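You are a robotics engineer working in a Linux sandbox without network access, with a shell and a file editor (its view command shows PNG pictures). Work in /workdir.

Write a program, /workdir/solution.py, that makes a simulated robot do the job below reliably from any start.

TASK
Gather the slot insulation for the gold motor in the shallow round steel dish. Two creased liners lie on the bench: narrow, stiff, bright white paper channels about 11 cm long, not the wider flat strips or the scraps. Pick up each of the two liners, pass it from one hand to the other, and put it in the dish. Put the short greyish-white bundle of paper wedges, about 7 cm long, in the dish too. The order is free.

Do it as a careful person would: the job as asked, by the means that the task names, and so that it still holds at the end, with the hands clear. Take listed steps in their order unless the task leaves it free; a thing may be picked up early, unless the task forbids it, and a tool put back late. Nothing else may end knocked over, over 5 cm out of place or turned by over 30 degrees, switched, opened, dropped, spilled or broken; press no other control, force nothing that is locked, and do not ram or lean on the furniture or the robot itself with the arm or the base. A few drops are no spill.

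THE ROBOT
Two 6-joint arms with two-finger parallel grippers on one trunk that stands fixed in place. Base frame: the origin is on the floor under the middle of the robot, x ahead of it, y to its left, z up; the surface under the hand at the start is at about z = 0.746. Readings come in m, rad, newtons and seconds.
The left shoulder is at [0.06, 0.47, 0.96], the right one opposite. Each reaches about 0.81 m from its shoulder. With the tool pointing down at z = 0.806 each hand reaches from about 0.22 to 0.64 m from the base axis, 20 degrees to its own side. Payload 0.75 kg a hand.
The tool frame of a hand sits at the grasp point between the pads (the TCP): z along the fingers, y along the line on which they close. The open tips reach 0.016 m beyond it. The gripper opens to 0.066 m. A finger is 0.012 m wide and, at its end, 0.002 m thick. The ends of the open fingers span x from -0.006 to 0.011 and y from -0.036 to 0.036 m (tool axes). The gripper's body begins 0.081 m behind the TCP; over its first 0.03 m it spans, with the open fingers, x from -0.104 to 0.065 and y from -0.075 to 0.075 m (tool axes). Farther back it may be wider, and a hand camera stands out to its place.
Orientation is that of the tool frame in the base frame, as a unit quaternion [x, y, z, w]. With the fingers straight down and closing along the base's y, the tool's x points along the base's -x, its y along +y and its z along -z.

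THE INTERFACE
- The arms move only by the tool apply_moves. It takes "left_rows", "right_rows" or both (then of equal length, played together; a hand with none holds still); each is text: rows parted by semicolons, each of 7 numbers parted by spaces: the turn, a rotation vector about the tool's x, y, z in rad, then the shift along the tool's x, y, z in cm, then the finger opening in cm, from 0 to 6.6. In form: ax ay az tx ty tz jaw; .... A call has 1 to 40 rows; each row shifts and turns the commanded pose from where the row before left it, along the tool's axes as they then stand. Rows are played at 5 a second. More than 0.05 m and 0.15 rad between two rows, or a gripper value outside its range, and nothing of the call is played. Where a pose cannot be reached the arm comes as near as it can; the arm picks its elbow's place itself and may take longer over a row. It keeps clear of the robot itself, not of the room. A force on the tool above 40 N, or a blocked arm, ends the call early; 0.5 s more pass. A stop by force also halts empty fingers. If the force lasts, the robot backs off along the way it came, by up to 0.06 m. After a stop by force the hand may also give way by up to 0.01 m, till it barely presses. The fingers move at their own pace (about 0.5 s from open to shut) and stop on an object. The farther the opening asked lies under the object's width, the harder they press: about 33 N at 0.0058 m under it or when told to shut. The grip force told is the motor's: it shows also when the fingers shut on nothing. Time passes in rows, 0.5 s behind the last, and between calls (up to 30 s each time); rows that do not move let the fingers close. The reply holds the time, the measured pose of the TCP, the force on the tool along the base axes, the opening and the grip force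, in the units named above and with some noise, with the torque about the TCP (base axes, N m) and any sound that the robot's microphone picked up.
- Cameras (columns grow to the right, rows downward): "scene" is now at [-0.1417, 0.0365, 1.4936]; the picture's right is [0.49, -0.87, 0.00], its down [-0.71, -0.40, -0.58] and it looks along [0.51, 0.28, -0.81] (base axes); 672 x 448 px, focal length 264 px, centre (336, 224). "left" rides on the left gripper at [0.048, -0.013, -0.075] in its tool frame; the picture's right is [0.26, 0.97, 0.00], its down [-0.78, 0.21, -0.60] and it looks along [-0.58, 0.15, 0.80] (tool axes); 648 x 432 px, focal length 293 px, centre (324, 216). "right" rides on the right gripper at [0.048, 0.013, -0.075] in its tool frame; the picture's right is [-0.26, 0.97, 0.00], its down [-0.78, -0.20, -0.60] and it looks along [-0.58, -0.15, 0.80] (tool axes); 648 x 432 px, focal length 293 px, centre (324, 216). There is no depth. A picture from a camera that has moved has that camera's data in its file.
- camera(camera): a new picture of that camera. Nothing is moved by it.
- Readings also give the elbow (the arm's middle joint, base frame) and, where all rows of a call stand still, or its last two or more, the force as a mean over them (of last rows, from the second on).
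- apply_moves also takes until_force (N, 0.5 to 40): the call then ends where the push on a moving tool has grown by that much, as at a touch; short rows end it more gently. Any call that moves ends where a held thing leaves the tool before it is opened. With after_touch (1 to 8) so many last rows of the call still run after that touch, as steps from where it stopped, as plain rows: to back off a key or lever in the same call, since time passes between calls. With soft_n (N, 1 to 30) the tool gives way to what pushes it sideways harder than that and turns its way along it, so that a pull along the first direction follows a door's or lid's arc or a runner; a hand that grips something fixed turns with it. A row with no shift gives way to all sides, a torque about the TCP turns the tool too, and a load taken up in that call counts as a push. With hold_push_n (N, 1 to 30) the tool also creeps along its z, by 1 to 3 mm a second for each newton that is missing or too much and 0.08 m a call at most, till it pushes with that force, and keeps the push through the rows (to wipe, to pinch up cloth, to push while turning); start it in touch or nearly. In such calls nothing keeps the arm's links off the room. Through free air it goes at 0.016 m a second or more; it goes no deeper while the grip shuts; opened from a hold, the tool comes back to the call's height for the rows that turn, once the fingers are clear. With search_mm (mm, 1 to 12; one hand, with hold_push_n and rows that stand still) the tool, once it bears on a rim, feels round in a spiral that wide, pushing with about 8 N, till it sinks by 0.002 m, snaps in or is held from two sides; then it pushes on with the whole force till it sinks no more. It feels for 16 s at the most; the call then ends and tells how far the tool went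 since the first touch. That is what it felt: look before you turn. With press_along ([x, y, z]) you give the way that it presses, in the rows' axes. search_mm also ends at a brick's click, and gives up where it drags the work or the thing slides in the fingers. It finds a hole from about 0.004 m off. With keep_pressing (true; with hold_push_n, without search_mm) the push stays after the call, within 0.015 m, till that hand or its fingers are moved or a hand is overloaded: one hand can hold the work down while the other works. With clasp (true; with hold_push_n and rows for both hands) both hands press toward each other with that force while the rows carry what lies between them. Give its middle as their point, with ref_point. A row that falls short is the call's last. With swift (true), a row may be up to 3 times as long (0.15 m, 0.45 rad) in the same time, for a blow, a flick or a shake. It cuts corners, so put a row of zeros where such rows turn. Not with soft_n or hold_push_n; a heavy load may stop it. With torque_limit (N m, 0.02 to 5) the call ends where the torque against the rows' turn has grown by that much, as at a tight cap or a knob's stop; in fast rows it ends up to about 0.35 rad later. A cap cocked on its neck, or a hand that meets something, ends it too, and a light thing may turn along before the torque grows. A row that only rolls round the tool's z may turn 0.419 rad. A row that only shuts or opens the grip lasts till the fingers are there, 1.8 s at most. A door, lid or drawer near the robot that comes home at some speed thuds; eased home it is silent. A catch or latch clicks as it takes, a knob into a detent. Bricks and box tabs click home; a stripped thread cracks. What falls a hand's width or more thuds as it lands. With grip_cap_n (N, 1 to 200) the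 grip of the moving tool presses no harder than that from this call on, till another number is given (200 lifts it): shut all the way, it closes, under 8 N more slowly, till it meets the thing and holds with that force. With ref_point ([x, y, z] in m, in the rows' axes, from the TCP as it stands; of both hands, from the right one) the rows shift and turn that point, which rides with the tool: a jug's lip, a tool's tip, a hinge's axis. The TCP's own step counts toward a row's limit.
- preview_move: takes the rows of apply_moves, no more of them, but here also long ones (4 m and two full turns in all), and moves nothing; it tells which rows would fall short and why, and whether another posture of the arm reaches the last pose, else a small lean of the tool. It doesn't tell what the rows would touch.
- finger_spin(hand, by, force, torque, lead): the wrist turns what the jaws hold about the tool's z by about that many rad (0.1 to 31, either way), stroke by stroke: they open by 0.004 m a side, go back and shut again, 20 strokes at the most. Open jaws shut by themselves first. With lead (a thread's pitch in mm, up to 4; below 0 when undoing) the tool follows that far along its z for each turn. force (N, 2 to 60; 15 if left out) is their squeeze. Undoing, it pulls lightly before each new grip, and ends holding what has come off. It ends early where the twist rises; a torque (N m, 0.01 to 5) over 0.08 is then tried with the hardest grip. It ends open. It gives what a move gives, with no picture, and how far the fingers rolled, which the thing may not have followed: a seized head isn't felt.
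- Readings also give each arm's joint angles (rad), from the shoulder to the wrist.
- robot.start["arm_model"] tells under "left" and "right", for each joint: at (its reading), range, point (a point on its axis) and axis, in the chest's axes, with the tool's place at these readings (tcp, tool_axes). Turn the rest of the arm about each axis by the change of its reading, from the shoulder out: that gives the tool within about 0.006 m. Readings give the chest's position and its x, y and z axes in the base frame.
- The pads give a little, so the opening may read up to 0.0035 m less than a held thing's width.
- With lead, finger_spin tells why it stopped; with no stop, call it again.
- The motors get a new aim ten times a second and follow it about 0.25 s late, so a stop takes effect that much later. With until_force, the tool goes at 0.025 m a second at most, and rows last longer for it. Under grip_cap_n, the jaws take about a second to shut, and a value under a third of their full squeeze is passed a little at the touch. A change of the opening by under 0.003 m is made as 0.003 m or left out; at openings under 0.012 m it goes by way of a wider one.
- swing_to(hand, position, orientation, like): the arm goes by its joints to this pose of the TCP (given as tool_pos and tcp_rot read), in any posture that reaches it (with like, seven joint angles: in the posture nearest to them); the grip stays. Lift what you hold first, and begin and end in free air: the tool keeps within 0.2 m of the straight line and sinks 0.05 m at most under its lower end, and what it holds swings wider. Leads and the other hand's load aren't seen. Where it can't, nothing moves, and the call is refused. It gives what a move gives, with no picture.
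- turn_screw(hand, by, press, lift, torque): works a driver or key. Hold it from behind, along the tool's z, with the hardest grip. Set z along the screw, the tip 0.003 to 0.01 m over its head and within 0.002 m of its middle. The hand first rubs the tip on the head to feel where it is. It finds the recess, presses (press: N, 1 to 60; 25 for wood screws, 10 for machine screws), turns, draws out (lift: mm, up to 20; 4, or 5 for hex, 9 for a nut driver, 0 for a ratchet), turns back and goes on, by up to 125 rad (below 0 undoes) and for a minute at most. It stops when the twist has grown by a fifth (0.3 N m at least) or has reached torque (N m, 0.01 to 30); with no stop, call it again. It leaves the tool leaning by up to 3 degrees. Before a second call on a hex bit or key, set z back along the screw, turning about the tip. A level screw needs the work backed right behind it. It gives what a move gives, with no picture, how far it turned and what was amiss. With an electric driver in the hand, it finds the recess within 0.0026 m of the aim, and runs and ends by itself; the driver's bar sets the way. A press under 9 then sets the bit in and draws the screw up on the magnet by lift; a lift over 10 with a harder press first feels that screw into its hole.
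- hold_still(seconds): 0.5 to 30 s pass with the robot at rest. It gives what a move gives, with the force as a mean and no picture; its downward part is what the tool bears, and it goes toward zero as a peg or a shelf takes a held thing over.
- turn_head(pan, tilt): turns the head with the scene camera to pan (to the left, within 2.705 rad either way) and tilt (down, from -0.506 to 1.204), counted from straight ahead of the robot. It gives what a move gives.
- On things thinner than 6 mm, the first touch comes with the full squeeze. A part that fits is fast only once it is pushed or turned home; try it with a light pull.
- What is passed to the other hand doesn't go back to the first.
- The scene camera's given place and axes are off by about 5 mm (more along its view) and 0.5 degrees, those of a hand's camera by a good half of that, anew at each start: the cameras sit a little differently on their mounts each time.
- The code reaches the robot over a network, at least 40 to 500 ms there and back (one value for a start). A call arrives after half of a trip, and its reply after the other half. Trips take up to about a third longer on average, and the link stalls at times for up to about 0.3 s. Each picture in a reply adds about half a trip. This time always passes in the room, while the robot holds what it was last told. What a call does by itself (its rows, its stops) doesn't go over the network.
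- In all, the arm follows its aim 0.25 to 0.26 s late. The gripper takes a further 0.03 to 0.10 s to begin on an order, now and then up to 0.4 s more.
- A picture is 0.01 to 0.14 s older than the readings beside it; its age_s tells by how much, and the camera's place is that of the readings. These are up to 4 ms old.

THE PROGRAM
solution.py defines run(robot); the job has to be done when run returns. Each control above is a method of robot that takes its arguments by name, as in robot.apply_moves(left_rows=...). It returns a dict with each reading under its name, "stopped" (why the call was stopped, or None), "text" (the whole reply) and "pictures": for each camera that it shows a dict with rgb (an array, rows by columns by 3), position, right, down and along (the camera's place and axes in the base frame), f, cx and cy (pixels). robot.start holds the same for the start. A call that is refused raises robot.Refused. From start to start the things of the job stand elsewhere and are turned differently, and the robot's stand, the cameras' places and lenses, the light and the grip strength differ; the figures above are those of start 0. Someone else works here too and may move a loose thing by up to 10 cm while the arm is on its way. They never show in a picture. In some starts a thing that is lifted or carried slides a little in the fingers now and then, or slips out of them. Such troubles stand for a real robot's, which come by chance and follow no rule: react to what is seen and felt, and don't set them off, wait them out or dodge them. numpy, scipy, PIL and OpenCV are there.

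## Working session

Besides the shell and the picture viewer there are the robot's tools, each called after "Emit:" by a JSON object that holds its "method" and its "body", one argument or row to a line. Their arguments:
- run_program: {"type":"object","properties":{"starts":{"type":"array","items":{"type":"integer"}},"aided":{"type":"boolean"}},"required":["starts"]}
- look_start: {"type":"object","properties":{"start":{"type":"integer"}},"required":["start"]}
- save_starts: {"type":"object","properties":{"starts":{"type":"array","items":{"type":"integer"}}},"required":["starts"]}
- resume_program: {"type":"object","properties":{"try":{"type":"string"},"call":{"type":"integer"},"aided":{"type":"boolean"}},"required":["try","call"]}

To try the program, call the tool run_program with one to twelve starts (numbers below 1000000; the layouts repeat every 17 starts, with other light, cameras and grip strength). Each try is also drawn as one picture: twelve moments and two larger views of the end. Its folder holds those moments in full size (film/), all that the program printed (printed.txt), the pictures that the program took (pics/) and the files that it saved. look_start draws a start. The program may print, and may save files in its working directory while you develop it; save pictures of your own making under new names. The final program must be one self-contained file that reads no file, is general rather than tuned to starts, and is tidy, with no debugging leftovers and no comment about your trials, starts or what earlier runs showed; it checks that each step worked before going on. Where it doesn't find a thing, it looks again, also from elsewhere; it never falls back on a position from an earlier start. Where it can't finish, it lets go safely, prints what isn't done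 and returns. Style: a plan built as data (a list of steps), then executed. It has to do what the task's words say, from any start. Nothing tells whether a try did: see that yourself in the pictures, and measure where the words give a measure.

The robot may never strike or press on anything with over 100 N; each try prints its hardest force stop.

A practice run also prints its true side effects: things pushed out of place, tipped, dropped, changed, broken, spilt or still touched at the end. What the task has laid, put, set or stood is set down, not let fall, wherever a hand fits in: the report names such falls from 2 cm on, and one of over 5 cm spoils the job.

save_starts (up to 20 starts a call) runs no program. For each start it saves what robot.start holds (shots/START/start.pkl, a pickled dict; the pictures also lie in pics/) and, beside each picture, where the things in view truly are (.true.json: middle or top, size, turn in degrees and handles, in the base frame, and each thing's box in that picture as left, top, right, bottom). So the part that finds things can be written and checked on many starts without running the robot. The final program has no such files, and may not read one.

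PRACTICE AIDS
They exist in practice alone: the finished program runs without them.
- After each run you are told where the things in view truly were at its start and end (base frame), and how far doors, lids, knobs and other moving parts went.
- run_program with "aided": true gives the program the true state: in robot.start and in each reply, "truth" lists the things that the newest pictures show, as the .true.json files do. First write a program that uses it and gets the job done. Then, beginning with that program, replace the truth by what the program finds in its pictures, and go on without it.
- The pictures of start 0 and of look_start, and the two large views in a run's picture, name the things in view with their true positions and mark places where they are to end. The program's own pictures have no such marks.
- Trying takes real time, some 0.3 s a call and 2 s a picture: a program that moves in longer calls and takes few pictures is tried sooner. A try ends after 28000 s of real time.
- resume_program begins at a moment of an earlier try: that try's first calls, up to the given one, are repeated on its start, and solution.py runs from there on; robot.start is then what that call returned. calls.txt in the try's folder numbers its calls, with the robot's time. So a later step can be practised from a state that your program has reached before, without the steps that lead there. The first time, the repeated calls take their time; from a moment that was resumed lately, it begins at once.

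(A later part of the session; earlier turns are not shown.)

```bash
cd /workdir; wc -l src/*.py dev/*.py; cat src/00_head.py src/10_geometry.py src/20_arm.py
```

```text
    49 src/00_head.py
    67 src/10_geometry.py
   229 src/20_arm.py
   105 src/30_shapes.py
   339 src/40_vision.py
   119 src/50_scene.py
   190 src/60_choices.py
   299 src/70_steps.py
   104 src/80_plan.py
    11 dev/an1.py
    21 dev/body.py
    12 dev/calls.py
    22 dev/camerr.py
     8 dev/depths.py
    18 dev/dishcal.py
     6 dev/ed.py
    31 dev/exp1.py
    28 dev/exp2.py
    28 dev/exp3.py
    11 dev/exp4.py
    18 dev/exp5.py
    19 dev/exp6.py
    32 dev/exp_base.py
    64 dev/exp_base2.py
    51 dev/fingfit.py
    23 dev/fingfit2.py
     7 dev/fingfit3.py
     8 dev/inhand.py
    22 dev/kin.py
    16 dev/lag.py
    24 dev/lagfit.py
    11 dev/layouts.py
    16 dev/ledge.py
    10 dev/lib.py
    48 dev/logwrap.py
    11 dev/lowers.py
     9 dev/mont.py
    11 dev/moves.py
     8 dev/ov.py
    19 dev/plate.py
    13 dev/puterr.py
    17 dev/replay.py
    22 dev/rerun.py
     9 dev/t_dish.py
    17 dev/t_mount.py
    35 dev/t_plan.py
    27 dev/t_plan2.py
    18 dev/t_survey.py
    13 dev/t_take.py
    31 dev/t_take2.py
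    20 dev/t_track.py
     7 dev/texts.py
    10 dev/zoom.py
  2363 total
"""Gathers two creased slot liners and a bundle of wedges in the steel dish.

The head camera finds the things. Every grasp, hand-over and set-down is then steered by fitting
the thing's outline in the pictures of the hand that acts, since the arms' readings are only rough.
"""
from contextlib import suppress
from copy import copy, deepcopy
from dataclasses import dataclass
from functools import cache
from itertools import product
from operator import itemgetter
from typing import Callable, NamedTuple

import cv2
import numpy as np
from numpy.linalg import inv, norm
from scipy.ndimage import map_coordinates, maximum_filter1d
from scipy.optimize import least_squares
from scipy.spatial.distance import cdist
from scipy.spatial.transform import Rotation

# The robot. Lengths are in m, angles in rad, forces in N.
ROW_SHIFT, ROW_TURN, CALL_ROWS = 0.048, 0.145, 40
FULL_OPENING = 0.066
FINGER_TIP = np.array([0.0025, 0.0, 0.016])
PLATE_FRONT, PLATE_SIDE, PLATE_TOP, PLATE_GUARD = 0.1755, 0.58, 0.833, 0.008
LEAST_BEND = 0.25
FRICTION_LEAD = np.array([0.003, 0.004, 0.005, 0.004, 0.004, 0.004])
USUAL_SAG = np.array([0.0, 0.028, 0.007, 0.0, 0.0, 0.0])
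MOST_LEAD = np.array([0.012, 0.085, 0.04, 0.025, 0.03, 0.025])
JOINT_SLACK = np.array([0.001, 0.001, 0.0015, 0.004, 0.003, 0.006])
TOUCH_STEP, TOUCH_FORCE, USUAL_DRAG, MOST_LAG = 0.003, 3.5, 5.5, 0.03
GRIP_FORCE = 16
TOOL_PLAY = 0.001
HOME_OFFSET, ASIDE_YAW = (0.27, 0.0, 0.12), 0.8
ROUGH_BENCH = 0.75
WORK_RADIUS, MOST_TRIES = 0.5, 4
DETOUR_COST, RETRY_COST, MOST_PLANS = 7.0, 1.0, 12
JOINT_PACE = np.array([0.05, 0.05, 0.07, 0.1, 0.09, 0.09])
CAN_DOUBT, LIGHT_ALLOWANCE, CLUTTER_HEIGHT, TRAVEL_ROOM, LIFT = 0.012, 0.008, 0.03, 0.04, 0.1

# The pictures: the least rise over two pixels at an edge, and the share of an outline that has to show.
EDGE_RISE, LEAST_SUPPORT, SURE_SUPPORT = 8, 0.55, 0.72


class Setback(Exception):
    """A step did not work out; the plan has to be made anew."""


# ---------------------------------------------------------------- geometry

def pose(position=(0, 0, 0), turn=(0, 0, 0)):
    """A 4 x 4 transform from a position and a rotation vector."""
    result = np.eye(4)
    result[:3, :3] = cv2.Rodrigues(np.array(turn, float))[0]
    result[:3, 3] = position
    return result


def frame(position, axes):
    """A 4 x 4 transform from a position and its three axes, as columns."""
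    u, _, vt = np.linalg.svd(axes)
    result = pose(position)
    result[:3, :3] = u @ vt
    return result


def camera_pose(picture):
    return frame(picture["position"], np.column_stack([picture[axis] for axis in ("right", "down", "along")]))


def carry(transform, points):
    return np.asarray(points) @ transform[:3, :3].T + transform[:3, 3]


def shifted(transform, offset):
    return pose(offset) @ transform


def raised(transform, height):
    return shifted(transform, (0, 0, height))


def turn_between(a, b):
    return Rotation.from_matrix(a[:3, :3].T @ b[:3, :3]).as_rotvec()


def gap(a, b):
    """The distance and the angle between two poses."""
    return norm(b[:3, 3] - a[:3, 3]), norm(turn_between(a, b))


def blend(a, b, share):
    return shifted(a @ pose(turn=turn_between(a, b) * share), (b[:3, 3] - a[:3, 3]) * share)


def eased(count):
    """Shares of a move, row by row, that begin and end slowly."""
    s = np.arange(1, count + 1) / count
    return s * s * (3 - 2 * s)


def lying(position, yaw):
    """The pose of a thing that lies level: x along its length, z down."""
    return pose(position, (0, 0, yaw)) @ pose(turn=(np.pi, 0, 0))


def heading(transform):
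    return np.arctan2(transform[1, 0], transform[0, 0])


def box_distance(points, half):
    beyond = np.abs(points) - half
    return norm(np.maximum(beyond, 0), axis=-1) + np.minimum(beyond.max(axis=-1), 0)


# ---------------------------------------------------------------- the arms

class Link:
    """The robot together with its newest readings."""

    def __init__(self, robot):
        self.robot = robot
        self.readings = dict(robot.start)

    def call(self, name, **arguments):
        try:
            reply = getattr(self.robot, name)(**arguments)
        except self.robot.Refused as refusal:
            raise Setback(f"{name} was refused: {refusal}") from refusal
        self.readings.update(reply)
        return reply

    def picture(self, camera):
        return self.call("camera", camera=camera)["pictures"][camera]


class Chain:
    """Kinematics of an arm. A posture is: yaw, upper arm's pitch, elbow's bend, roll, pitch, roll."""

    def __init__(self, start, side):
        model = start["arm_model"][side]
        chest = frame(start["chest position"], np.array(start["chest axes"]).T)
        points = carry(chest, model["point"])
        tool = chest @ frame(model["tcp"], np.array(model["tool_axes"]).T)
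        self.shoulder = points[1]
        self.upper = norm(points[3] - points[1])
        self.fore = norm(points[5] - points[3])
        self.flange = pose((norm(tool[:3, 3] - points[5]), 0, 0), (0, np.pi / 2, 0))
        moving = [0, 1, 3, 4, 5, 6]
        at = np.array(model["at"])[moving]
        offsets = (self.postures(tool)[int(at[4] < 0)] - at) * (0, 1, 1, 0, 0, 0)
        self.low, self.high = np.array(model["range"])[moving].T + offsets
        self.low[2] = LEAST_BEND

    def place(self, posture):
        """The tool's pose, the elbow and the wrist in a posture."""
        yaw, pitch, bend, twist, nod, roll = posture
        elbow = pose(self.shoulder, (0, 0, yaw)) @ pose(turn=(0, pitch, 0)) @ pose((self.upper, 0, 0), (0, bend, 0))
        wrist = elbow @ pose((self.fore, 0, 0), (twist, 0, 0))
        tool = wrist @ pose(turn=(0, nod, 0)) @ pose(turn=(roll, 0, 0)) @ self.flange
        return tool, elbow[:3, 3], wrist[:3, 3]

    def reaches(self, tool):
        """Whether the arm is long enough for a pose."""
        return norm(tool[:3, 3] - tool[:3, 2] * self.flange[0, 3] - self.shoulder) < self.upper + self.fore

    def postures(self, tool):
        """Both elbow-up postures that come nearest to a pose, whatever the joints' ranges."""
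        wrist = tool @ inv(self.flange)
        x, y, z = wrist[:3, 3] - self.shoulder
        cosine = (x * x + y * y + z * z - self.upper ** 2 - self.fore ** 2) / (2 * self.upper * self.fore)
        cosine = np.clip(cosine, -1, 1)
        yaw, bend = np.arctan2(y, x), np.arccos(cosine)
        pitch = np.arctan2(-z, np.hypot(x, y)) - np.arctan2(self.fore * np.sin(bend), self.upper + self.fore * cosine)
        m = (pose(turn=(0, 0, yaw)) @ pose(turn=(0, pitch + bend, 0))).T @ wrist
        nod = np.arccos(np.clip(m[0, 0], -1, 1))
        return [np.array([yaw, pitch, bend, np.arctan2(s * m[1, 0], -s * m[2, 0]), s * nod,
                          np.arctan2(s * m[0, 1], s * m[0, 2])]) for s in (1, -1)]

    @staticmethod
    def levers(posture):
        """How strongly the arm's weight bears on each joint, compared with a middling posture."""
        upper, fore = np.cos(posture[1]), np.cos(posture[1] + posture[2])
        return np.array([1, max(0.85 * upper + 0.65 * fore, 0.3), max(1.2 * fore, 0.5), 1, 1, 1])

    def spare(self, posture):
        """How far the nearest joint is from the end of its range."""
        return min((posture - self.low).min(), (self.high - posture).min())

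    def solve(self, tool, near=None, spare=0.0):
        """The posture for a pose, with the forearm twisted least from `near`; None if out of reach."""
        if not self.reaches(tool):
            return None
        twist = 0.0 if near is None else near[3]
        best = min(self.postures(tool), key=lambda posture: abs(posture[3] - twist))
        return best if self.spare(best) >= spare else None


class Arm:
    """Moves one arm. Each joint trails its command by friction, so the command leads by as much."""

    def __init__(self, link, side):
        self.link, self.side = link, side
        self.chain = Chain(link.robot.start, side)
        self.command = self.tool
        self.opening = FULL_OPENING
        self.sag = {1: np.zeros(6), -1: -USUAL_SAG}
        self.mount = inv(self.tool) @ camera_pose(link.robot.start["pictures"][side])
        self.mount_error, self.mount_support = np.zeros(3), 0.3
        self.outward = np.sign(self.chain.shoulder[1])
        self.ahead, self.aside = (pose(self.chain.shoulder, (0, 0, self.outward * yaw)) @ lying(HOME_OFFSET, np.pi)
                                  for yaw in (0, ASIDE_YAW))
        self.home = self.ahead
        self.drags = [USUAL_DRAG] * 2
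        self.load = None

    @property
    def tool(self):
        readings = self.link.readings
        return pose(readings[f"{self.side}_tool_pos"], Rotation.from_quat(readings[f"{self.side}_tcp_rot"]).as_rotvec())

    @property
    def width(self):
        return self.link.readings[f"{self.side}_grip_width"]

    @property
    def lift(self):
        return self.link.readings[f"{self.side}_ft_force"][2]

    @property
    def posture(self):
        return self.posture_at(self.tool)

    def posture_at(self, tool):
        """The posture for a pose close by, with the wrist bent the way it is now."""
        return self.chain.postures(tool)[int(self.link.readings[f"{self.side}_joint angles"][5] < 0)]

    def play(self, poses, **options):
        """Sends the commanded pose through these poses, one row each where a row allows it."""
        rows, ends, last = [], [], self.command
        for target in poses:
            distance, angle = gap(last, target)
            count, first = int(max(distance / ROW_SHIFT, angle / ROW_TURN)) + 1, last
            for index in range(1, count + 1):
                end = blend(first, target, index / count)
                numbers = [*turn_between(last, end), *(inv(last) @ end)[:3, 3] * 100, self.opening * 100]
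                rows.append(" ".join(f"{number:.6f}" for number in numbers))
                ends.append(end)
                last = end
        for first in range(0, len(rows), CALL_ROWS):
            part = slice(first, first + CALL_ROWS)
            reply = self.link.call("apply_moves", **{f"{self.side}_rows": "; ".join(rows[part])}, **options)
            self.command = ends[part][-1]
            distance, angle = gap(self.tool, self.command)
            if reply["stopped"] or distance > 0.07 or angle > 0.2:
                self.command = self.tool
                raise Setback(reply["stopped"] or f"the {self.side} arm fell short")

    def follow(self, postures):
        """Goes through these postures and learns how far each joint trailed."""
        begin = self.posture
        lead = np.clip(self.posture_at(self.command) - begin, -MOST_LEAD, MOST_LEAD)
        anchor, way, poses = begin, np.zeros(6), []
        for posture in postures:
            moves = np.abs(posture - anchor) > JOINT_SLACK
            way = np.where(moves, np.sign(posture - anchor), way)
            anchor = np.where(moves, posture, anchor)
            sag = np.where(way > 0, self.sag[1], self.sag[-1]) * self.chain.levers(posture)
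            lead = np.where(way == 0, lead, way * FRICTION_LEAD + sag)
            poses.append(self.chain.place(posture + lead)[0])
        self.play(poses + poses[-1:])
        reached = self.posture
        short = postures[-1] - reached
        telling = (np.abs(lead + short) < MOST_LEAD) & ((np.abs(reached - begin) > 2 * JOINT_SLACK) | (way * short > 0))
        for sign, sag in self.sag.items():
            sag += 0.7 * short / self.chain.levers(reached) * (telling & (way == sign))

    def line(self, target, pace=0.025):
        """Moves the tool straight to a pose, by about `pace` metres a row."""
        begin, postures = self.tool, [self.posture]
        distance, angle = gap(begin, target)
        for share in eased(int(max(distance / pace, angle / 0.08)) + 2):
            postures.append(self.chain.solve(blend(begin, target, share), postures[-1], spare=-0.1))
            if postures[-1] is None:
                raise Setback(f"the {self.side} hand does not reach that far")
        self.follow(postures[1:])

    def settle(self, target, tolerance=0.002, pace=0.012):
        """Moves to a pose, and again while the readings show that it is not there."""
        for _ in range(4):
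            self.line(target, pace)
            if gap(self.tool, target)[0] < tolerance:
                break

    def swing(self, target):
        """Goes to a pose given outright, after which the commanded pose is known exactly."""
        self.link.call("swing_to", hand=self.side, position=target[:3, 3].tolist(),
                       orientation=Rotation.from_matrix(target[:3, :3]).as_quat().tolist())
        self.command = target

    def sink(self, target, height):
        """Goes down to `height` over a pose. No joint turns away from that pose, as reversing is inexact."""
        begin = self.posture
        stop, goal = (self.posture_at(raised(target, over)) for over in (height, 0))
        stop = stop.clip(np.minimum(begin, goal), np.maximum(begin, goal))
        rows = int(gap(self.tool, raised(target, height))[0] / 0.012) + 2
        self.follow([begin + share * (stop - begin) for share in eased(rows)])

    def lower(self, target):
        """Sinks in small steps to a pose, or till the hand stops following and feels more than friction."""
        lag, free_sag = 0.0, deepcopy(self.sag)
        while (height := self.tool[2, 3] - target[2, 3]) > 0.001 and lag < MOST_LAG:
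            step = min(height, TOUCH_STEP)
            self.sink(raised(target, -TOUCH_STEP), height - step + TOUCH_STEP)
            sunk = height + target[2, 3] - self.tool[2, 3]
            if sunk > 0.7 * step:
                self.drags, lag, free_sag = self.drags[-8:] + [self.lift], 0.0, deepcopy(self.sag)
            elif self.lift > np.median(self.drags) + TOUCH_FORCE:
                break
            else:
                lag += step
        self.sag = free_sag
        note("lower", (self.tool - target)[:3, 3] * 1e3, "lag", lag * 1e3, "Fz", self.lift, np.median(self.drags))  #DEV

    def grip(self, opening):
        self.opening = min(opening, FULL_OPENING)
        self.play([self.command] * 2, grip_cap_n=GRIP_FORCE)

    def holds(self, shape):
        """Whether the fingers press on something as wide as this shape."""
        pressing = self.opening == 0 and self.link.readings[f"{self.side}_grip_force"] > 1
        return pressing and -0.005 < self.width - 2 * shape.half[1] < 0.004

    def view(self, picture=None):
        """A view from the hand's camera, whose mount is measured as soon as a picture allows."""
        picture = picture or self.link.picture(self.side)
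        if self.mount_support < 0.8 and self.opening == FULL_OPENING:
            error, support = measure_mount(View(picture, self), self)
            note("mount", self.side, error * 1e3, support)  #DEV
            if support > self.mount_support:
                self.mount_error, self.mount_support = error, support
        return View(picture, self)
```

```bash
cd /workdir; cat src/30_shapes.py src/40_vision.py
```

```text
# ---------------------------------------------------------------- shapes

class Bar:
    """A pale prism, with its length along x and its middle as origin."""

    def __init__(self, name, size, bevel, roughness, whiteness):
        self.name, self.half, self.roughness, self.whiteness = name, np.array(size) / 2, roughness, whiteness
        self.size_doubt = np.array([0.01, 0.03]) * roughness
        _, y, z = self.half
        quarter = np.array([(y, z - bevel[1]), (y - bevel[0], z)])
        self.section = np.vstack([quarter, quarter[::-1] * (-1, 1), -quarter, quarter[::-1] * (1, -1)])
        self.points = np.array(list(product(np.linspace(-1, 1, 9), (-1, 0, 1), (-1, 1)))) * self.half

    def outline(self, eye):
        """Points and tangents on the edges that show from `eye`, and the part that each belongs to."""
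        edges = np.roll(self.section, -1, axis=0) - self.section
        facing = ((eye[1:] - self.section) * edges[:, ::-1] * (1, -1)).sum(axis=1) > 0
        first = np.argmax(facing & ~np.roll(facing, 1))
        ring = self.section[(first + np.arange(9)) % 8]
        front, back = ring[:facing.sum() + 1], ring[facing.sum():]
        end = self.half[0] if eye[0] > 0 else -self.half[0]
        along = np.linspace(-0.9, 0.9, 16) * end
        parts = [(np.c_[along, np.tile(limb, (16, 1))], np.tile((1.0, 0, 0), (16, 1))) for limb in front[[0, -1]]]
        for x, chain in [(-end, front), (end, front)] + [(end, back)] * int(abs(eye[0]) > self.half[0]):
            run = np.r_[0, np.cumsum(norm(np.diff(chain, axis=0), axis=1))]
            at = np.linspace(0.25, 0.75, 6) * run[-1]
            points = np.c_[np.full(6, x), np.interp(at, run, chain[:, 0]), np.interp(at, run, chain[:, 1])]
            parts.append((points, np.tile(points[-1] - points[0], (6, 1))))
        points, tangents = map(np.vstack, zip(*parts))
        return points, tangents, np.minimum(np.arange(len(points)) // 16, 2)


class Face:
    """The flat back of a liner that lies overturned. Its flaring walls may be lighter or darker than it."""

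    name, roughness, size_doubt = "liner", 1.0, (0.005, 0.12)
    half = np.array([0.114, 0.0122, 0.0074]) / 2

    def outline(self, eye):
        """Points and tangents on the two creases and the two ends, and the part that each belongs to."""
        sides = [(x, y, -1) for y in (-1, 1) for x in np.linspace(-0.9, 0.9, 16)]
        ends = [(x, y, -1) for x in (-1, 1) for y in np.linspace(-0.6, 0.6, 8)]
        return (sides + ends) * self.half, np.repeat(np.eye(3)[:2], (32, 16), axis=0), np.arange(48) // 16


class Dish:
    """The dish, with the middle of its floor as origin and z down."""

    name, roughness, size_doubt = "dish", 1.5, (0.015, 0.045)
    floor_radius, rim_radius, depth, floor_height = 0.0615, 0.0745, 0.029, 0.013

    def outline(self, eye):
        """Points and tangents on the rim and on what shows of the floor's edge, and the part that each belongs to."""
        angles = np.linspace(0, 2 * np.pi, 80, endpoint=False)
        ring = np.c_[np.cos(angles), np.sin(angles), np.zeros(80)]
        floor = ring[::2] * self.floor_radius
        at_rim = floor + (eye - floor) * self.depth / max(-eye[2], self.depth)
        points = np.vstack([ring * self.rim_radius - (0, 0, self.depth - 0.001),
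                            floor[norm(at_rim[:, :2], axis=1) < self.rim_radius - 0.012]])
        return points, np.cross((0, 0, 1), points), np.minimum(np.arange(len(points)) // 20, 4)

    def wall_distance(self, points):
        height = np.clip(-points[:, 2], 0, self.depth)
        radius = self.floor_radius + (self.rim_radius - 0.002 - self.floor_radius) * np.sqrt(height / self.depth)
        return np.hypot(norm(points[:, :2], axis=1) - radius, points[:, 2] + height) - 0.001


class Ledge:
    """The dark front face of the robot's plate, with the middle of its upper edge as origin and z down."""

    name, roughness, size_doubt = "edge of the robot's plate", 1.0, (0.01, 0.015)
    height = 0.065

    def outline(self, eye):
        """Points and tangents on the lower and the fainter upper edge, and the part that each belongs to."""
        points = [(0, y, z) for z, count in ((self.height, 48), (0, 16)) for y in np.linspace(-0.16, 0.16, count)]
        return np.array(points), np.tile((0, 1.0, 0), (64, 1)), np.arange(64) // 24


LINER = Bar("liner", (0.112, 0.015, 0.0074), bevel=(0.002, 0.0012), roughness=1.0, whiteness=0.98)
BUNDLE = Bar("wedge bundle", (0.068, 0.021, 0.014), bevel=(0.002, 0.003), roughness=2.5, whiteness=0.72)
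LINER_BACK, DISH, LEDGE = Face(), Dish(), Ledge()
CAN_RADIUS, CAN_HEIGHT = 0.079, 0.17


def finger_points(opening):
    """Corners of the two fingers' cross-sections, from the tips up, in the tool frame."""
    return np.array([[FINGER_TIP + (x, side * (opening / 2 + thick), -h) for h in (0, 0.015, 0.03, 0.04, 0.05, 0.065, 0.08)
                      for x in (-0.005 - 0.3 * h, 0.005 + 0.2 * h if h < 0.06 else 0.024)
                      for thick in (min(0.11 * h, 0.006), min(0.0025 + 0.48 * h, 0.026))] for side in (-1, 1)])


def finger_edges(opening):
    """Points and tangents on the edges of the two finger tips as their own camera sees them."""
    points, tangents = [], []
    for side in (-1, 1):
        corners = np.array([(0.0115, 0.0128, -0.006), (0.0071, 0.0033, 0.016), (0.0071, 0.0005, 0.016),
                            (-0.0027, 0.0004, 0.016), (-0.0158, 0.0041, -0.02)])
        corners[:, 1] = side * (corners[:, 1] + opening / 2)
        for a, b in corners[[(0, 1), (2, 3), (3, 4)]]:
            points.append(a + np.linspace(0.15, 0.85, 10)[:, None] * (b - a))
            tangents.append(np.tile((b - a) * side, (10, 1)))
    return np.vstack(points), np.vstack(tangents)


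# ---------------------------------------------------------------- seeing

def sample(image, pixels):
    return map_coordinates(image, [pixels[..., 1], pixels[..., 0]], order=1, mode="nearest")


class View:
    """One picture. Its camera sits at `mount` on `anchor`, which for a hand is the tool as read."""

    def __init__(self, picture, arm=None):
        self.arm = arm
        self.rgb = np.asarray(picture["rgb"], np.float32)
        self.focal = picture["f"]
        self.centre = np.array([picture["cx"], picture["cy"]]) - 0.5
        self.anchor, self.mount = camera_pose(picture), np.eye(4)
        self.grey = cv2.GaussianBlur(self.rgb.mean(axis=2), (0, 0), 0.8 if arm else 0.5)
        self.shown = np.pad(np.ones(np.subtract(self.grey.shape, 6), np.float32), 3)
        if arm:
            self.anchor = self.anchor @ inv(arm.mount)
            self.mount = shifted(arm.mount, arm.mount_error)
            self.grey = cv2.morphologyEx(self.grey, cv2.MORPH_CLOSE, disc(2))
            for finger in finger_points(arm.width):
                for first in range(0, len(finger) - 4, 4):
                    self.hide(finger[first:first + 8], 2 if arm.mount_support > 0.4 else 10)

    def hide(self, points, margin):
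        """Marks what lies behind a convex body that rides on the anchor."""
        hull = cv2.convexHull(self.project(points, self.mount).clip(-9999, 9999).round().astype(np.int32))
        cv2.fillConvexPoly(self.shown, hull, 0)
        cv2.polylines(self.shown, [hull], True, 0, 2 * margin)

    @property
    def camera(self):
        return self.anchor @ self.mount

    def project(self, points, camera):
        seen = carry(inv(camera), points)
        return seen[..., :2] / np.maximum(seen[..., 2:], 1e-3) * self.focal + self.centre

    def edge_lines(self, points, tangents, camera):
        """Where edge points lie in the picture, and the edges' normals there."""
        pixels = self.project(points, camera)
        along = self.project(points + tangents * 1e-4, camera) - pixels
        return pixels, along[:, ::-1] * (-1, 1) / (norm(along, axis=1, keepdims=True) + 1e-12)

    def slopes(self, blur):
        smooth = cv2.GaussianBlur(self.grey, (0, 0), blur)
        return np.dstack(np.gradient(smooth)[::-1]) * blur * np.sqrt(2 * np.pi)

    def snap(self, pixels, normals, reach, innermost=False):
        """An edge within `reach` of each pixel, and how steep it is.

        It is the one that brightens most along the normal, or the innermost of all marked ones.
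        """
        offsets = np.arange(-reach, reach + 0.01, 0.25)
        line = pixels[:, None] + offsets[:, None] * normals[:, None]
        rise = sample(self.grey, line + normals[:, None]) - sample(self.grey, line - normals[:, None])
        merit = rise * (1 - 0.3 * (offsets / max(reach, 6)) ** 2)
        if innermost:
            rise = np.abs(rise)
            marked = rise > np.maximum(EDGE_RISE, 0.25 * rise.max(axis=1, keepdims=True))
            merit = np.where(marked & (rise == maximum_filter1d(rise, 9)) & (offsets < reach - 0.1), offsets, -np.inf)
        best = merit.argmax(axis=1)
        rows = np.arange(len(pixels))
        return line[rows, best], rise[rows, best] * (np.abs(offsets[best]) < reach - 0.1)


def disc(radius):
    return cv2.getStructuringElement(cv2.MORPH_ELLIPSE, (2 * radius + 1,) * 2)


def slide(slopes, pixels, normals, parts, reach):
    """Slides an outline over a picture's slopes. Gives the shifts and how well all parts match at each."""
    reach = int(reach) // 2 * 2 + 2
    height, width = slopes.shape[:2]
    padded = np.pad(slopes, ((2 * reach + 1,) * 2, (2 * reach + 1,) * 2, (0, 0)))
    corners = np.clip(pixels, -reach - 1, (width + reach, height + reach)).round().astype(int) + reach + 1
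    scores = np.zeros((parts.max() + 1, reach + 1, reach + 1), np.float32)
    for (u, v), normal, part in zip(corners, normals.astype(np.float32), parts):
        rise = padded[v:v + 2 * reach + 1:2, u:u + 2 * reach + 1:2] @ normal
        scores[part] += np.tanh(rise / 50) / np.count_nonzero(parts == part)
    steps = np.arange(-reach, reach + 1, 2)
    return np.dstack(np.meshgrid(steps, steps)).reshape(-1, 2), np.sqrt(scores.clip(0.01)).mean(axis=0).ravel()


def measure_mount(view, arm):
    """How far a hand's camera sits from its given place, by its finger tips, and how much of them showed."""
    points, tangents = finger_edges(arm.width)
    slopes, trials = view.slopes(2.0), []
    for ahead in np.arange(-0.009, 0.0091, 0.003):
        pixels, normals = view.edge_lines(points, tangents, arm.mount @ pose((0, 0, ahead)))
        shifts, scores = slide(slopes, pixels, normals, np.arange(len(points)) // 10, 32)
        trials.append((scores.max(), pixels + shifts[scores.argmax()], normals))
    _, pixels, normals = max(trials, key=lambda trial: trial[0])
    error = np.zeros(3)
    for reach in (5, 3, 2):
        found, rise = view.snap(pixels, normals, reach)

        def misses(offset):
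            off = ((view.project(points, shifted(arm.mount, offset)) - found) * normals).sum(axis=1)
            return np.r_[off[rise > EDGE_RISE], offset / 0.004]

        error = least_squares(misses, error, loss="cauchy", x_scale=0.001).x
        pixels, normals = view.edge_lines(points, tangents, shifted(arm.mount, error))
    fits = (rise > EDGE_RISE) & (np.abs(((pixels - found) * normals).sum(axis=1)) < 1.2)
    return error, fits.reshape(2, -1).mean(axis=1).min()


class Match(NamedTuple):
    """Points of a shape, and the edges in a view that they should lie on."""
    view: View
    points: np.ndarray
    pixels: np.ndarray
    normals: np.ndarray


class Track:
    """A resting thing, followed through the views of one camera.

    The state holds the thing's shift and turn from the guess, the turn of the true tool from the
    read one, the thing's stretch in length and girth, and the play of the tool in each view.
    """

    def __init__(self, shape, guess, shift_doubt, turn_doubt, skew_doubt=0.05):
        self.shape, self.guess, self.matches = shape, guess, []
        self.doubt = np.r_[shift_doubt, turn_doubt, [skew_doubt] * 3, shape.size_doubt]
        self.state = np.zeros(len(self.doubt))

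    def pose_in(self, state):
        return shifted(self.guess @ pose(turn=state[3:6]), state[:3])

    @property
    def pose(self):
        return self.pose_in(self.state)

    @property
    def skew(self):
        return pose(turn=self.state[6:9])

    def eye(self, state, view, index):
        """The camera of a view in the thing's frame."""
        return inv(self.pose_in(state)) @ view.anchor @ pose(state[11 + 3 * index:][:3], state[6:9]) @ view.mount

    def sized(self, state, points):
        return points * (1 + state[[9, 9, 10] if self.shape is DISH else [9, 10, 10]])

    def expect(self, state, view):
        eye = self.eye(state, view, len(self.matches))
        points, tangents, parts = self.shape.outline(eye[:3, 3])
        pixels, normals = view.edge_lines(self.sized(state, points), tangents, eye)
        normals *= np.sign(((view.project(points.mean(axis=0), eye) - pixels) * normals).sum(axis=1, keepdims=True))
        return Match(view, points, pixels, -normals if self.shape is LEDGE else normals), parts

    def misses(self, state, match, index):
        pixels = match.view.project(self.sized(state, match.points), self.eye(state, match.view, index))
        return ((pixels - match.pixels) * match.normals).sum(axis=1) / self.shape.roughness

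    def agreement(self, state, match, index):
        return 1 / (1 + (self.misses(state, match, index) / 1.5) ** 4)

    def solve(self, state, doubt, matches):
        def terms(trial):
            off = np.concatenate([self.misses(trial, match, index) for index, match in enumerate(matches)])
            return np.r_[0.8 * np.sign(off) * np.sqrt(np.log1p(off * off)), trial / doubt]

        return least_squares(terms, state, x_scale=doubt, max_nfev=15, ftol=1e-3).x

    def candidates(self, state, view, reach, swing):
        """The likeliest places of the outline, within `reach` and `swing` of where it is expected."""
        ray = self.pose[:3, 3] - view.camera[:3, 3]
        pixel_reach = min(reach / norm(ray) * view.focal, 150)
        slopes = view.slopes(2.0) * view.shown[..., None]

        def best_place(ahead, turn):
            trial = state.copy()
            trial[:3] += ray * ahead
            trial[5] += turn
            match, parts = self.expect(trial, view)
            shifts, scores = slide(slopes, match.pixels, match.normals, parts, pixel_reach)
            scores -= 0.04 * (norm(shifts, axis=1) / pixel_reach) ** 2
            return scores.max(), trial, match._replace(pixels=match.pixels + shifts[scores.argmax()])

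        found = [max((best_place(ahead, turn) for turn in spread(swing, 0.045)), key=itemgetter(0))
                 for ahead in spread(reach / norm(ray), 0.035)]
        least = 0.75 * max(score for score, _, _ in found)
        return [(state, self.expect(state, view)[0])] + [(trial, match) for score, trial, match in found if score > least]

    def refine(self, state, doubt, match):
        """Draws an outline onto the picture's edges. Gives the share of it that they bear out."""
        view = match.view
        for reach in (6, 4, 3, 2 + self.shape.roughness / 2):
            found, rise = view.snap(match.pixels, match.normals, reach, innermost=self.shape is LINER_BACK)
            shown = sample(view.shown, match.pixels) > 0.5
            good = shown & (rise > EDGE_RISE)
            if good.sum() < 12:
                return 0.0, state, None
            kept = Match(view, match.points[good], found[good], match.normals[good])
            state = self.solve(state, doubt, self.matches + [kept])
            match = self.expect(state, view)[0]
        borne = np.tanh(rise[good] / (1.5 * EDGE_RISE)) * self.agreement(state, kept, len(self.matches))
        return borne.sum() / max(shown.sum(), 24), state, kept

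    def add(self, view, reach, swing=0.0):
        """Looks for the thing in one more view; tells whether it is there."""
        state, doubt = np.r_[self.state, 0, 0, 0], np.r_[self.doubt, [TOOL_PLAY] * 3]

        def merit(support, trial, _):
            earlier = sum(self.agreement(trial, match, index).mean() for index, match in enumerate(self.matches))
            return support + earlier - 0.003 * norm(trial / doubt) ** 2

        fits = [self.refine(trial, doubt, match) for trial, match in self.candidates(state, view, reach, swing)]
        support, state, match = max(fits, key=lambda fit: merit(*fit))
        self.trace = (view, support, state, doubt, len(self.matches))  #DEV
        self.support = support
        if support < LEAST_SUPPORT or np.abs(state / doubt).max() > 4.5:
            return False
        self.state, self.doubt = state, doubt
        self.matches.append(match)
        return True


def spread(reach, step):
    """Values from -reach to reach, no more than `step` apart."""
    return np.linspace(-reach, reach, 2 * int(np.ceil(reach / step)) + 1)


class Patch(NamedTuple):
    """A pale patch on the bench, as seen from above."""
    centre: np.ndarray
    yaw: float
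    length: float
    width: float
    whiteness: float
    tint: float
    cut_end: int


def pale_patches(view, bench):
    """The patches that stand out pale from the bench around them."""
    cell, height = 0.0015, bench + 0.006
    x, y = np.meshgrid(np.arange(0.12, 0.9, cell), np.arange(-1.1, 1.1, cell))
    plane = np.dstack([x, y, np.full_like(x, height)])
    eye = view.camera[:3, 3]
    pixels = view.project(plane, view.camera).clip(-9999, 9999).astype(np.float32)
    rgb = cv2.GaussianBlur(cv2.remap(view.rgb, pixels, None, cv2.INTER_LINEAR), (0, 0), 0.9)
    shown = cv2.remap(view.shown, pixels, None, cv2.INTER_LINEAR) > 0.5
    at_plate = plane + (eye - plane) * (PLATE_TOP - height) / (eye[2] - height)
    shown &= (at_plate[..., 0] > PLATE_FRONT + 0.014) | (np.abs(at_plate[..., 1]) > PLATE_SIDE)
    if not shown.any():
        return []
    grey = rgb.mean(axis=2) * shown
    white, patches = np.percentile(view.grey, 99.8), []
    for threshold in white * np.arange(0.3, 0.95, 0.035):
        _, labels, boxes, _ = cv2.connectedComponentsWithStats((grey > threshold).astype(np.uint8))
        areas = boxes[:, 4] * cell ** 2
        for label in np.flatnonzero((areas > 0.0003) & (areas < 0.022)):
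            left, top, wide, tall, _ = boxes[label]
            box = np.s_[max(top - 8, 0):top + tall + 8, max(left - 8, 0):left + wide + 8]
            mask = (labels[box] == label).astype(np.uint8)
            inside, border = mask > 0, cv2.dilate(mask, disc(3)) > 0
            around = (cv2.dilate(mask, disc(7)) > 0) & ~border & shown[box]
            if around.sum() < 20:
                continue
            level, ground = np.percentile(grey[box][inside], 70), np.median(grey[box][around])
            halfway = abs((threshold - ground) / max(level - ground, 1) - 0.5)
            if halfway > 0.25 or level < 1.25 * ground:
                continue
            spots = plane[box][inside]
            centre = spots.mean(axis=0)
            variances, axes = np.linalg.eigh(np.cov(spots[:, :2].T))
            width, length = np.sqrt(12 * variances.clip(1e-9))
            if areas[label] < 0.8 * width * length:
                continue
            colour = rgb[box][inside].mean(axis=0) / (rgb[box][around].mean(axis=0) + 1)
            cut = plane[box][border & ~shown[box]]
            cut_end = int(np.sign((cut.mean(axis=0) - centre)[:2] @ axes[:, 1])) if len(cut) else 0
            patches.append((halfway, Patch(centre, np.arctan2(axes[1, 1], axes[0, 1]), length, width,
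                                           level / white, np.ptp(colour) / colour.mean(), cut_end)))
    distinct = []
    for _, patch in sorted(patches, key=lambda entry: entry[0]):
        if all(norm(patch.centre - other.centre) > 0.012 or patch.width > 2 * other.width for other in distinct):
            distinct.append(patch)
    return distinct


def bars_among(patches, shape):
    """Poses of the patches that look like a shape, the likeliest first."""
    found = []
    length, width = 2 * shape.half[:2]
    for patch in patches:
        missing = max(length - patch.length, 0) if patch.cut_end else 0
        odd = [(patch.length + missing - length - 0.002) / 0.006, (patch.width - width - 0.001) / 0.003,
               patch.tint / 0.07, missing / length / 0.25, (patch.whiteness - shape.whiteness) / 0.08]
        if norm(odd) < 3.8:
            found.append((norm(odd), lying(patch.centre, patch.yaw) @ pose((patch.cut_end * missing / 2, 0, 0))))
    return [place for _, place in sorted(found, key=lambda entry: entry[0])]


def dish_among(patches, view, bench, known):
    """The pose of the dish: near where it was known to be, else at a round pale patch. None if it doesn't show."""
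    if known is None:
        spots = [(patch.centre, 0.04) for patch in patches
                 if 0.07 < patch.length < 0.16 and patch.width > 0.5 * patch.length and patch.tint < 0.25]
    else:
        spots = [(known[:3, 3] + (x, y, 0), 0.05) for x, y in product((0, -0.08, 0.08), repeat=2)]
    best, best_support = None, SURE_SUPPORT
    for spot, reach in spots:
        guess = lying((*spot[:2], bench + DISH.floor_height), 0)
        track = Track(DISH, guess, (0.03, 0.03, 0.004), (0.02, 0.02, 0.001), skew_doubt=0.002)
        if track.add(view, reach) and track.support > best_support:
            best, best_support = track.pose, track.support
    return best


def find_can(view, bench, dish):
    """Where the tall can stands, from its dark mouth over a brown wall; None if it doesn't show."""
    grid = np.array(list(product(*[middle + spread(WORK_RADIUS + 0.1, 0.008) for middle in dish[:2, 3]], [bench])))
    grid = grid[grid[:, 0] > PLATE_FRONT - 0.1]
    toward = view.camera[:3, 3] - grid
    facing = np.arctan2(toward[:, 1], toward[:, 0])[:, None]

    def ring(image, radius, height, span):
        angles = facing + np.linspace(-span, span, 16)
        points = grid[:, None] + np.dstack([radius * np.cos(angles), radius * np.sin(angles), height + 0 * angles])
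        return sample(image, view.project(points, view.camera))

    logs = np.log(cv2.GaussianBlur(view.rgb, (0, 0), 1.0) + 8)
    light, warmth = logs.mean(axis=2), logs[..., 0] - logs[..., 2]
    warmth = (warmth - np.median(warmth)).clip(-0.1, 0.25)
    dark = (np.median(light) - light).clip(-0.3, 0.7)
    mouth = sum(ring(dark, share * CAN_RADIUS, CAN_HEIGHT, 3).mean(axis=1) for share in (0.4, 0.8)) / 2
    wall = sum(ring(2 * warmth + dark.clip(None, 0.2), CAN_RADIUS, height, 1.2).mean(axis=1)
               for height in (0.02, 0.08, 0.14)) / 3
    behind = ring(dark, -1.2 * CAN_RADIUS, CAN_HEIGHT, 1.6).mean(axis=1)
    score = (mouth + wall - 0.5 * behind.clip(0)) * ring(view.shown, CAN_RADIUS, CAN_HEIGHT, 3).min(axis=1)
    find_can.score = score.max()  #DEV
    return grid[score.argmax()] if score.max() > 1.0 else None
```

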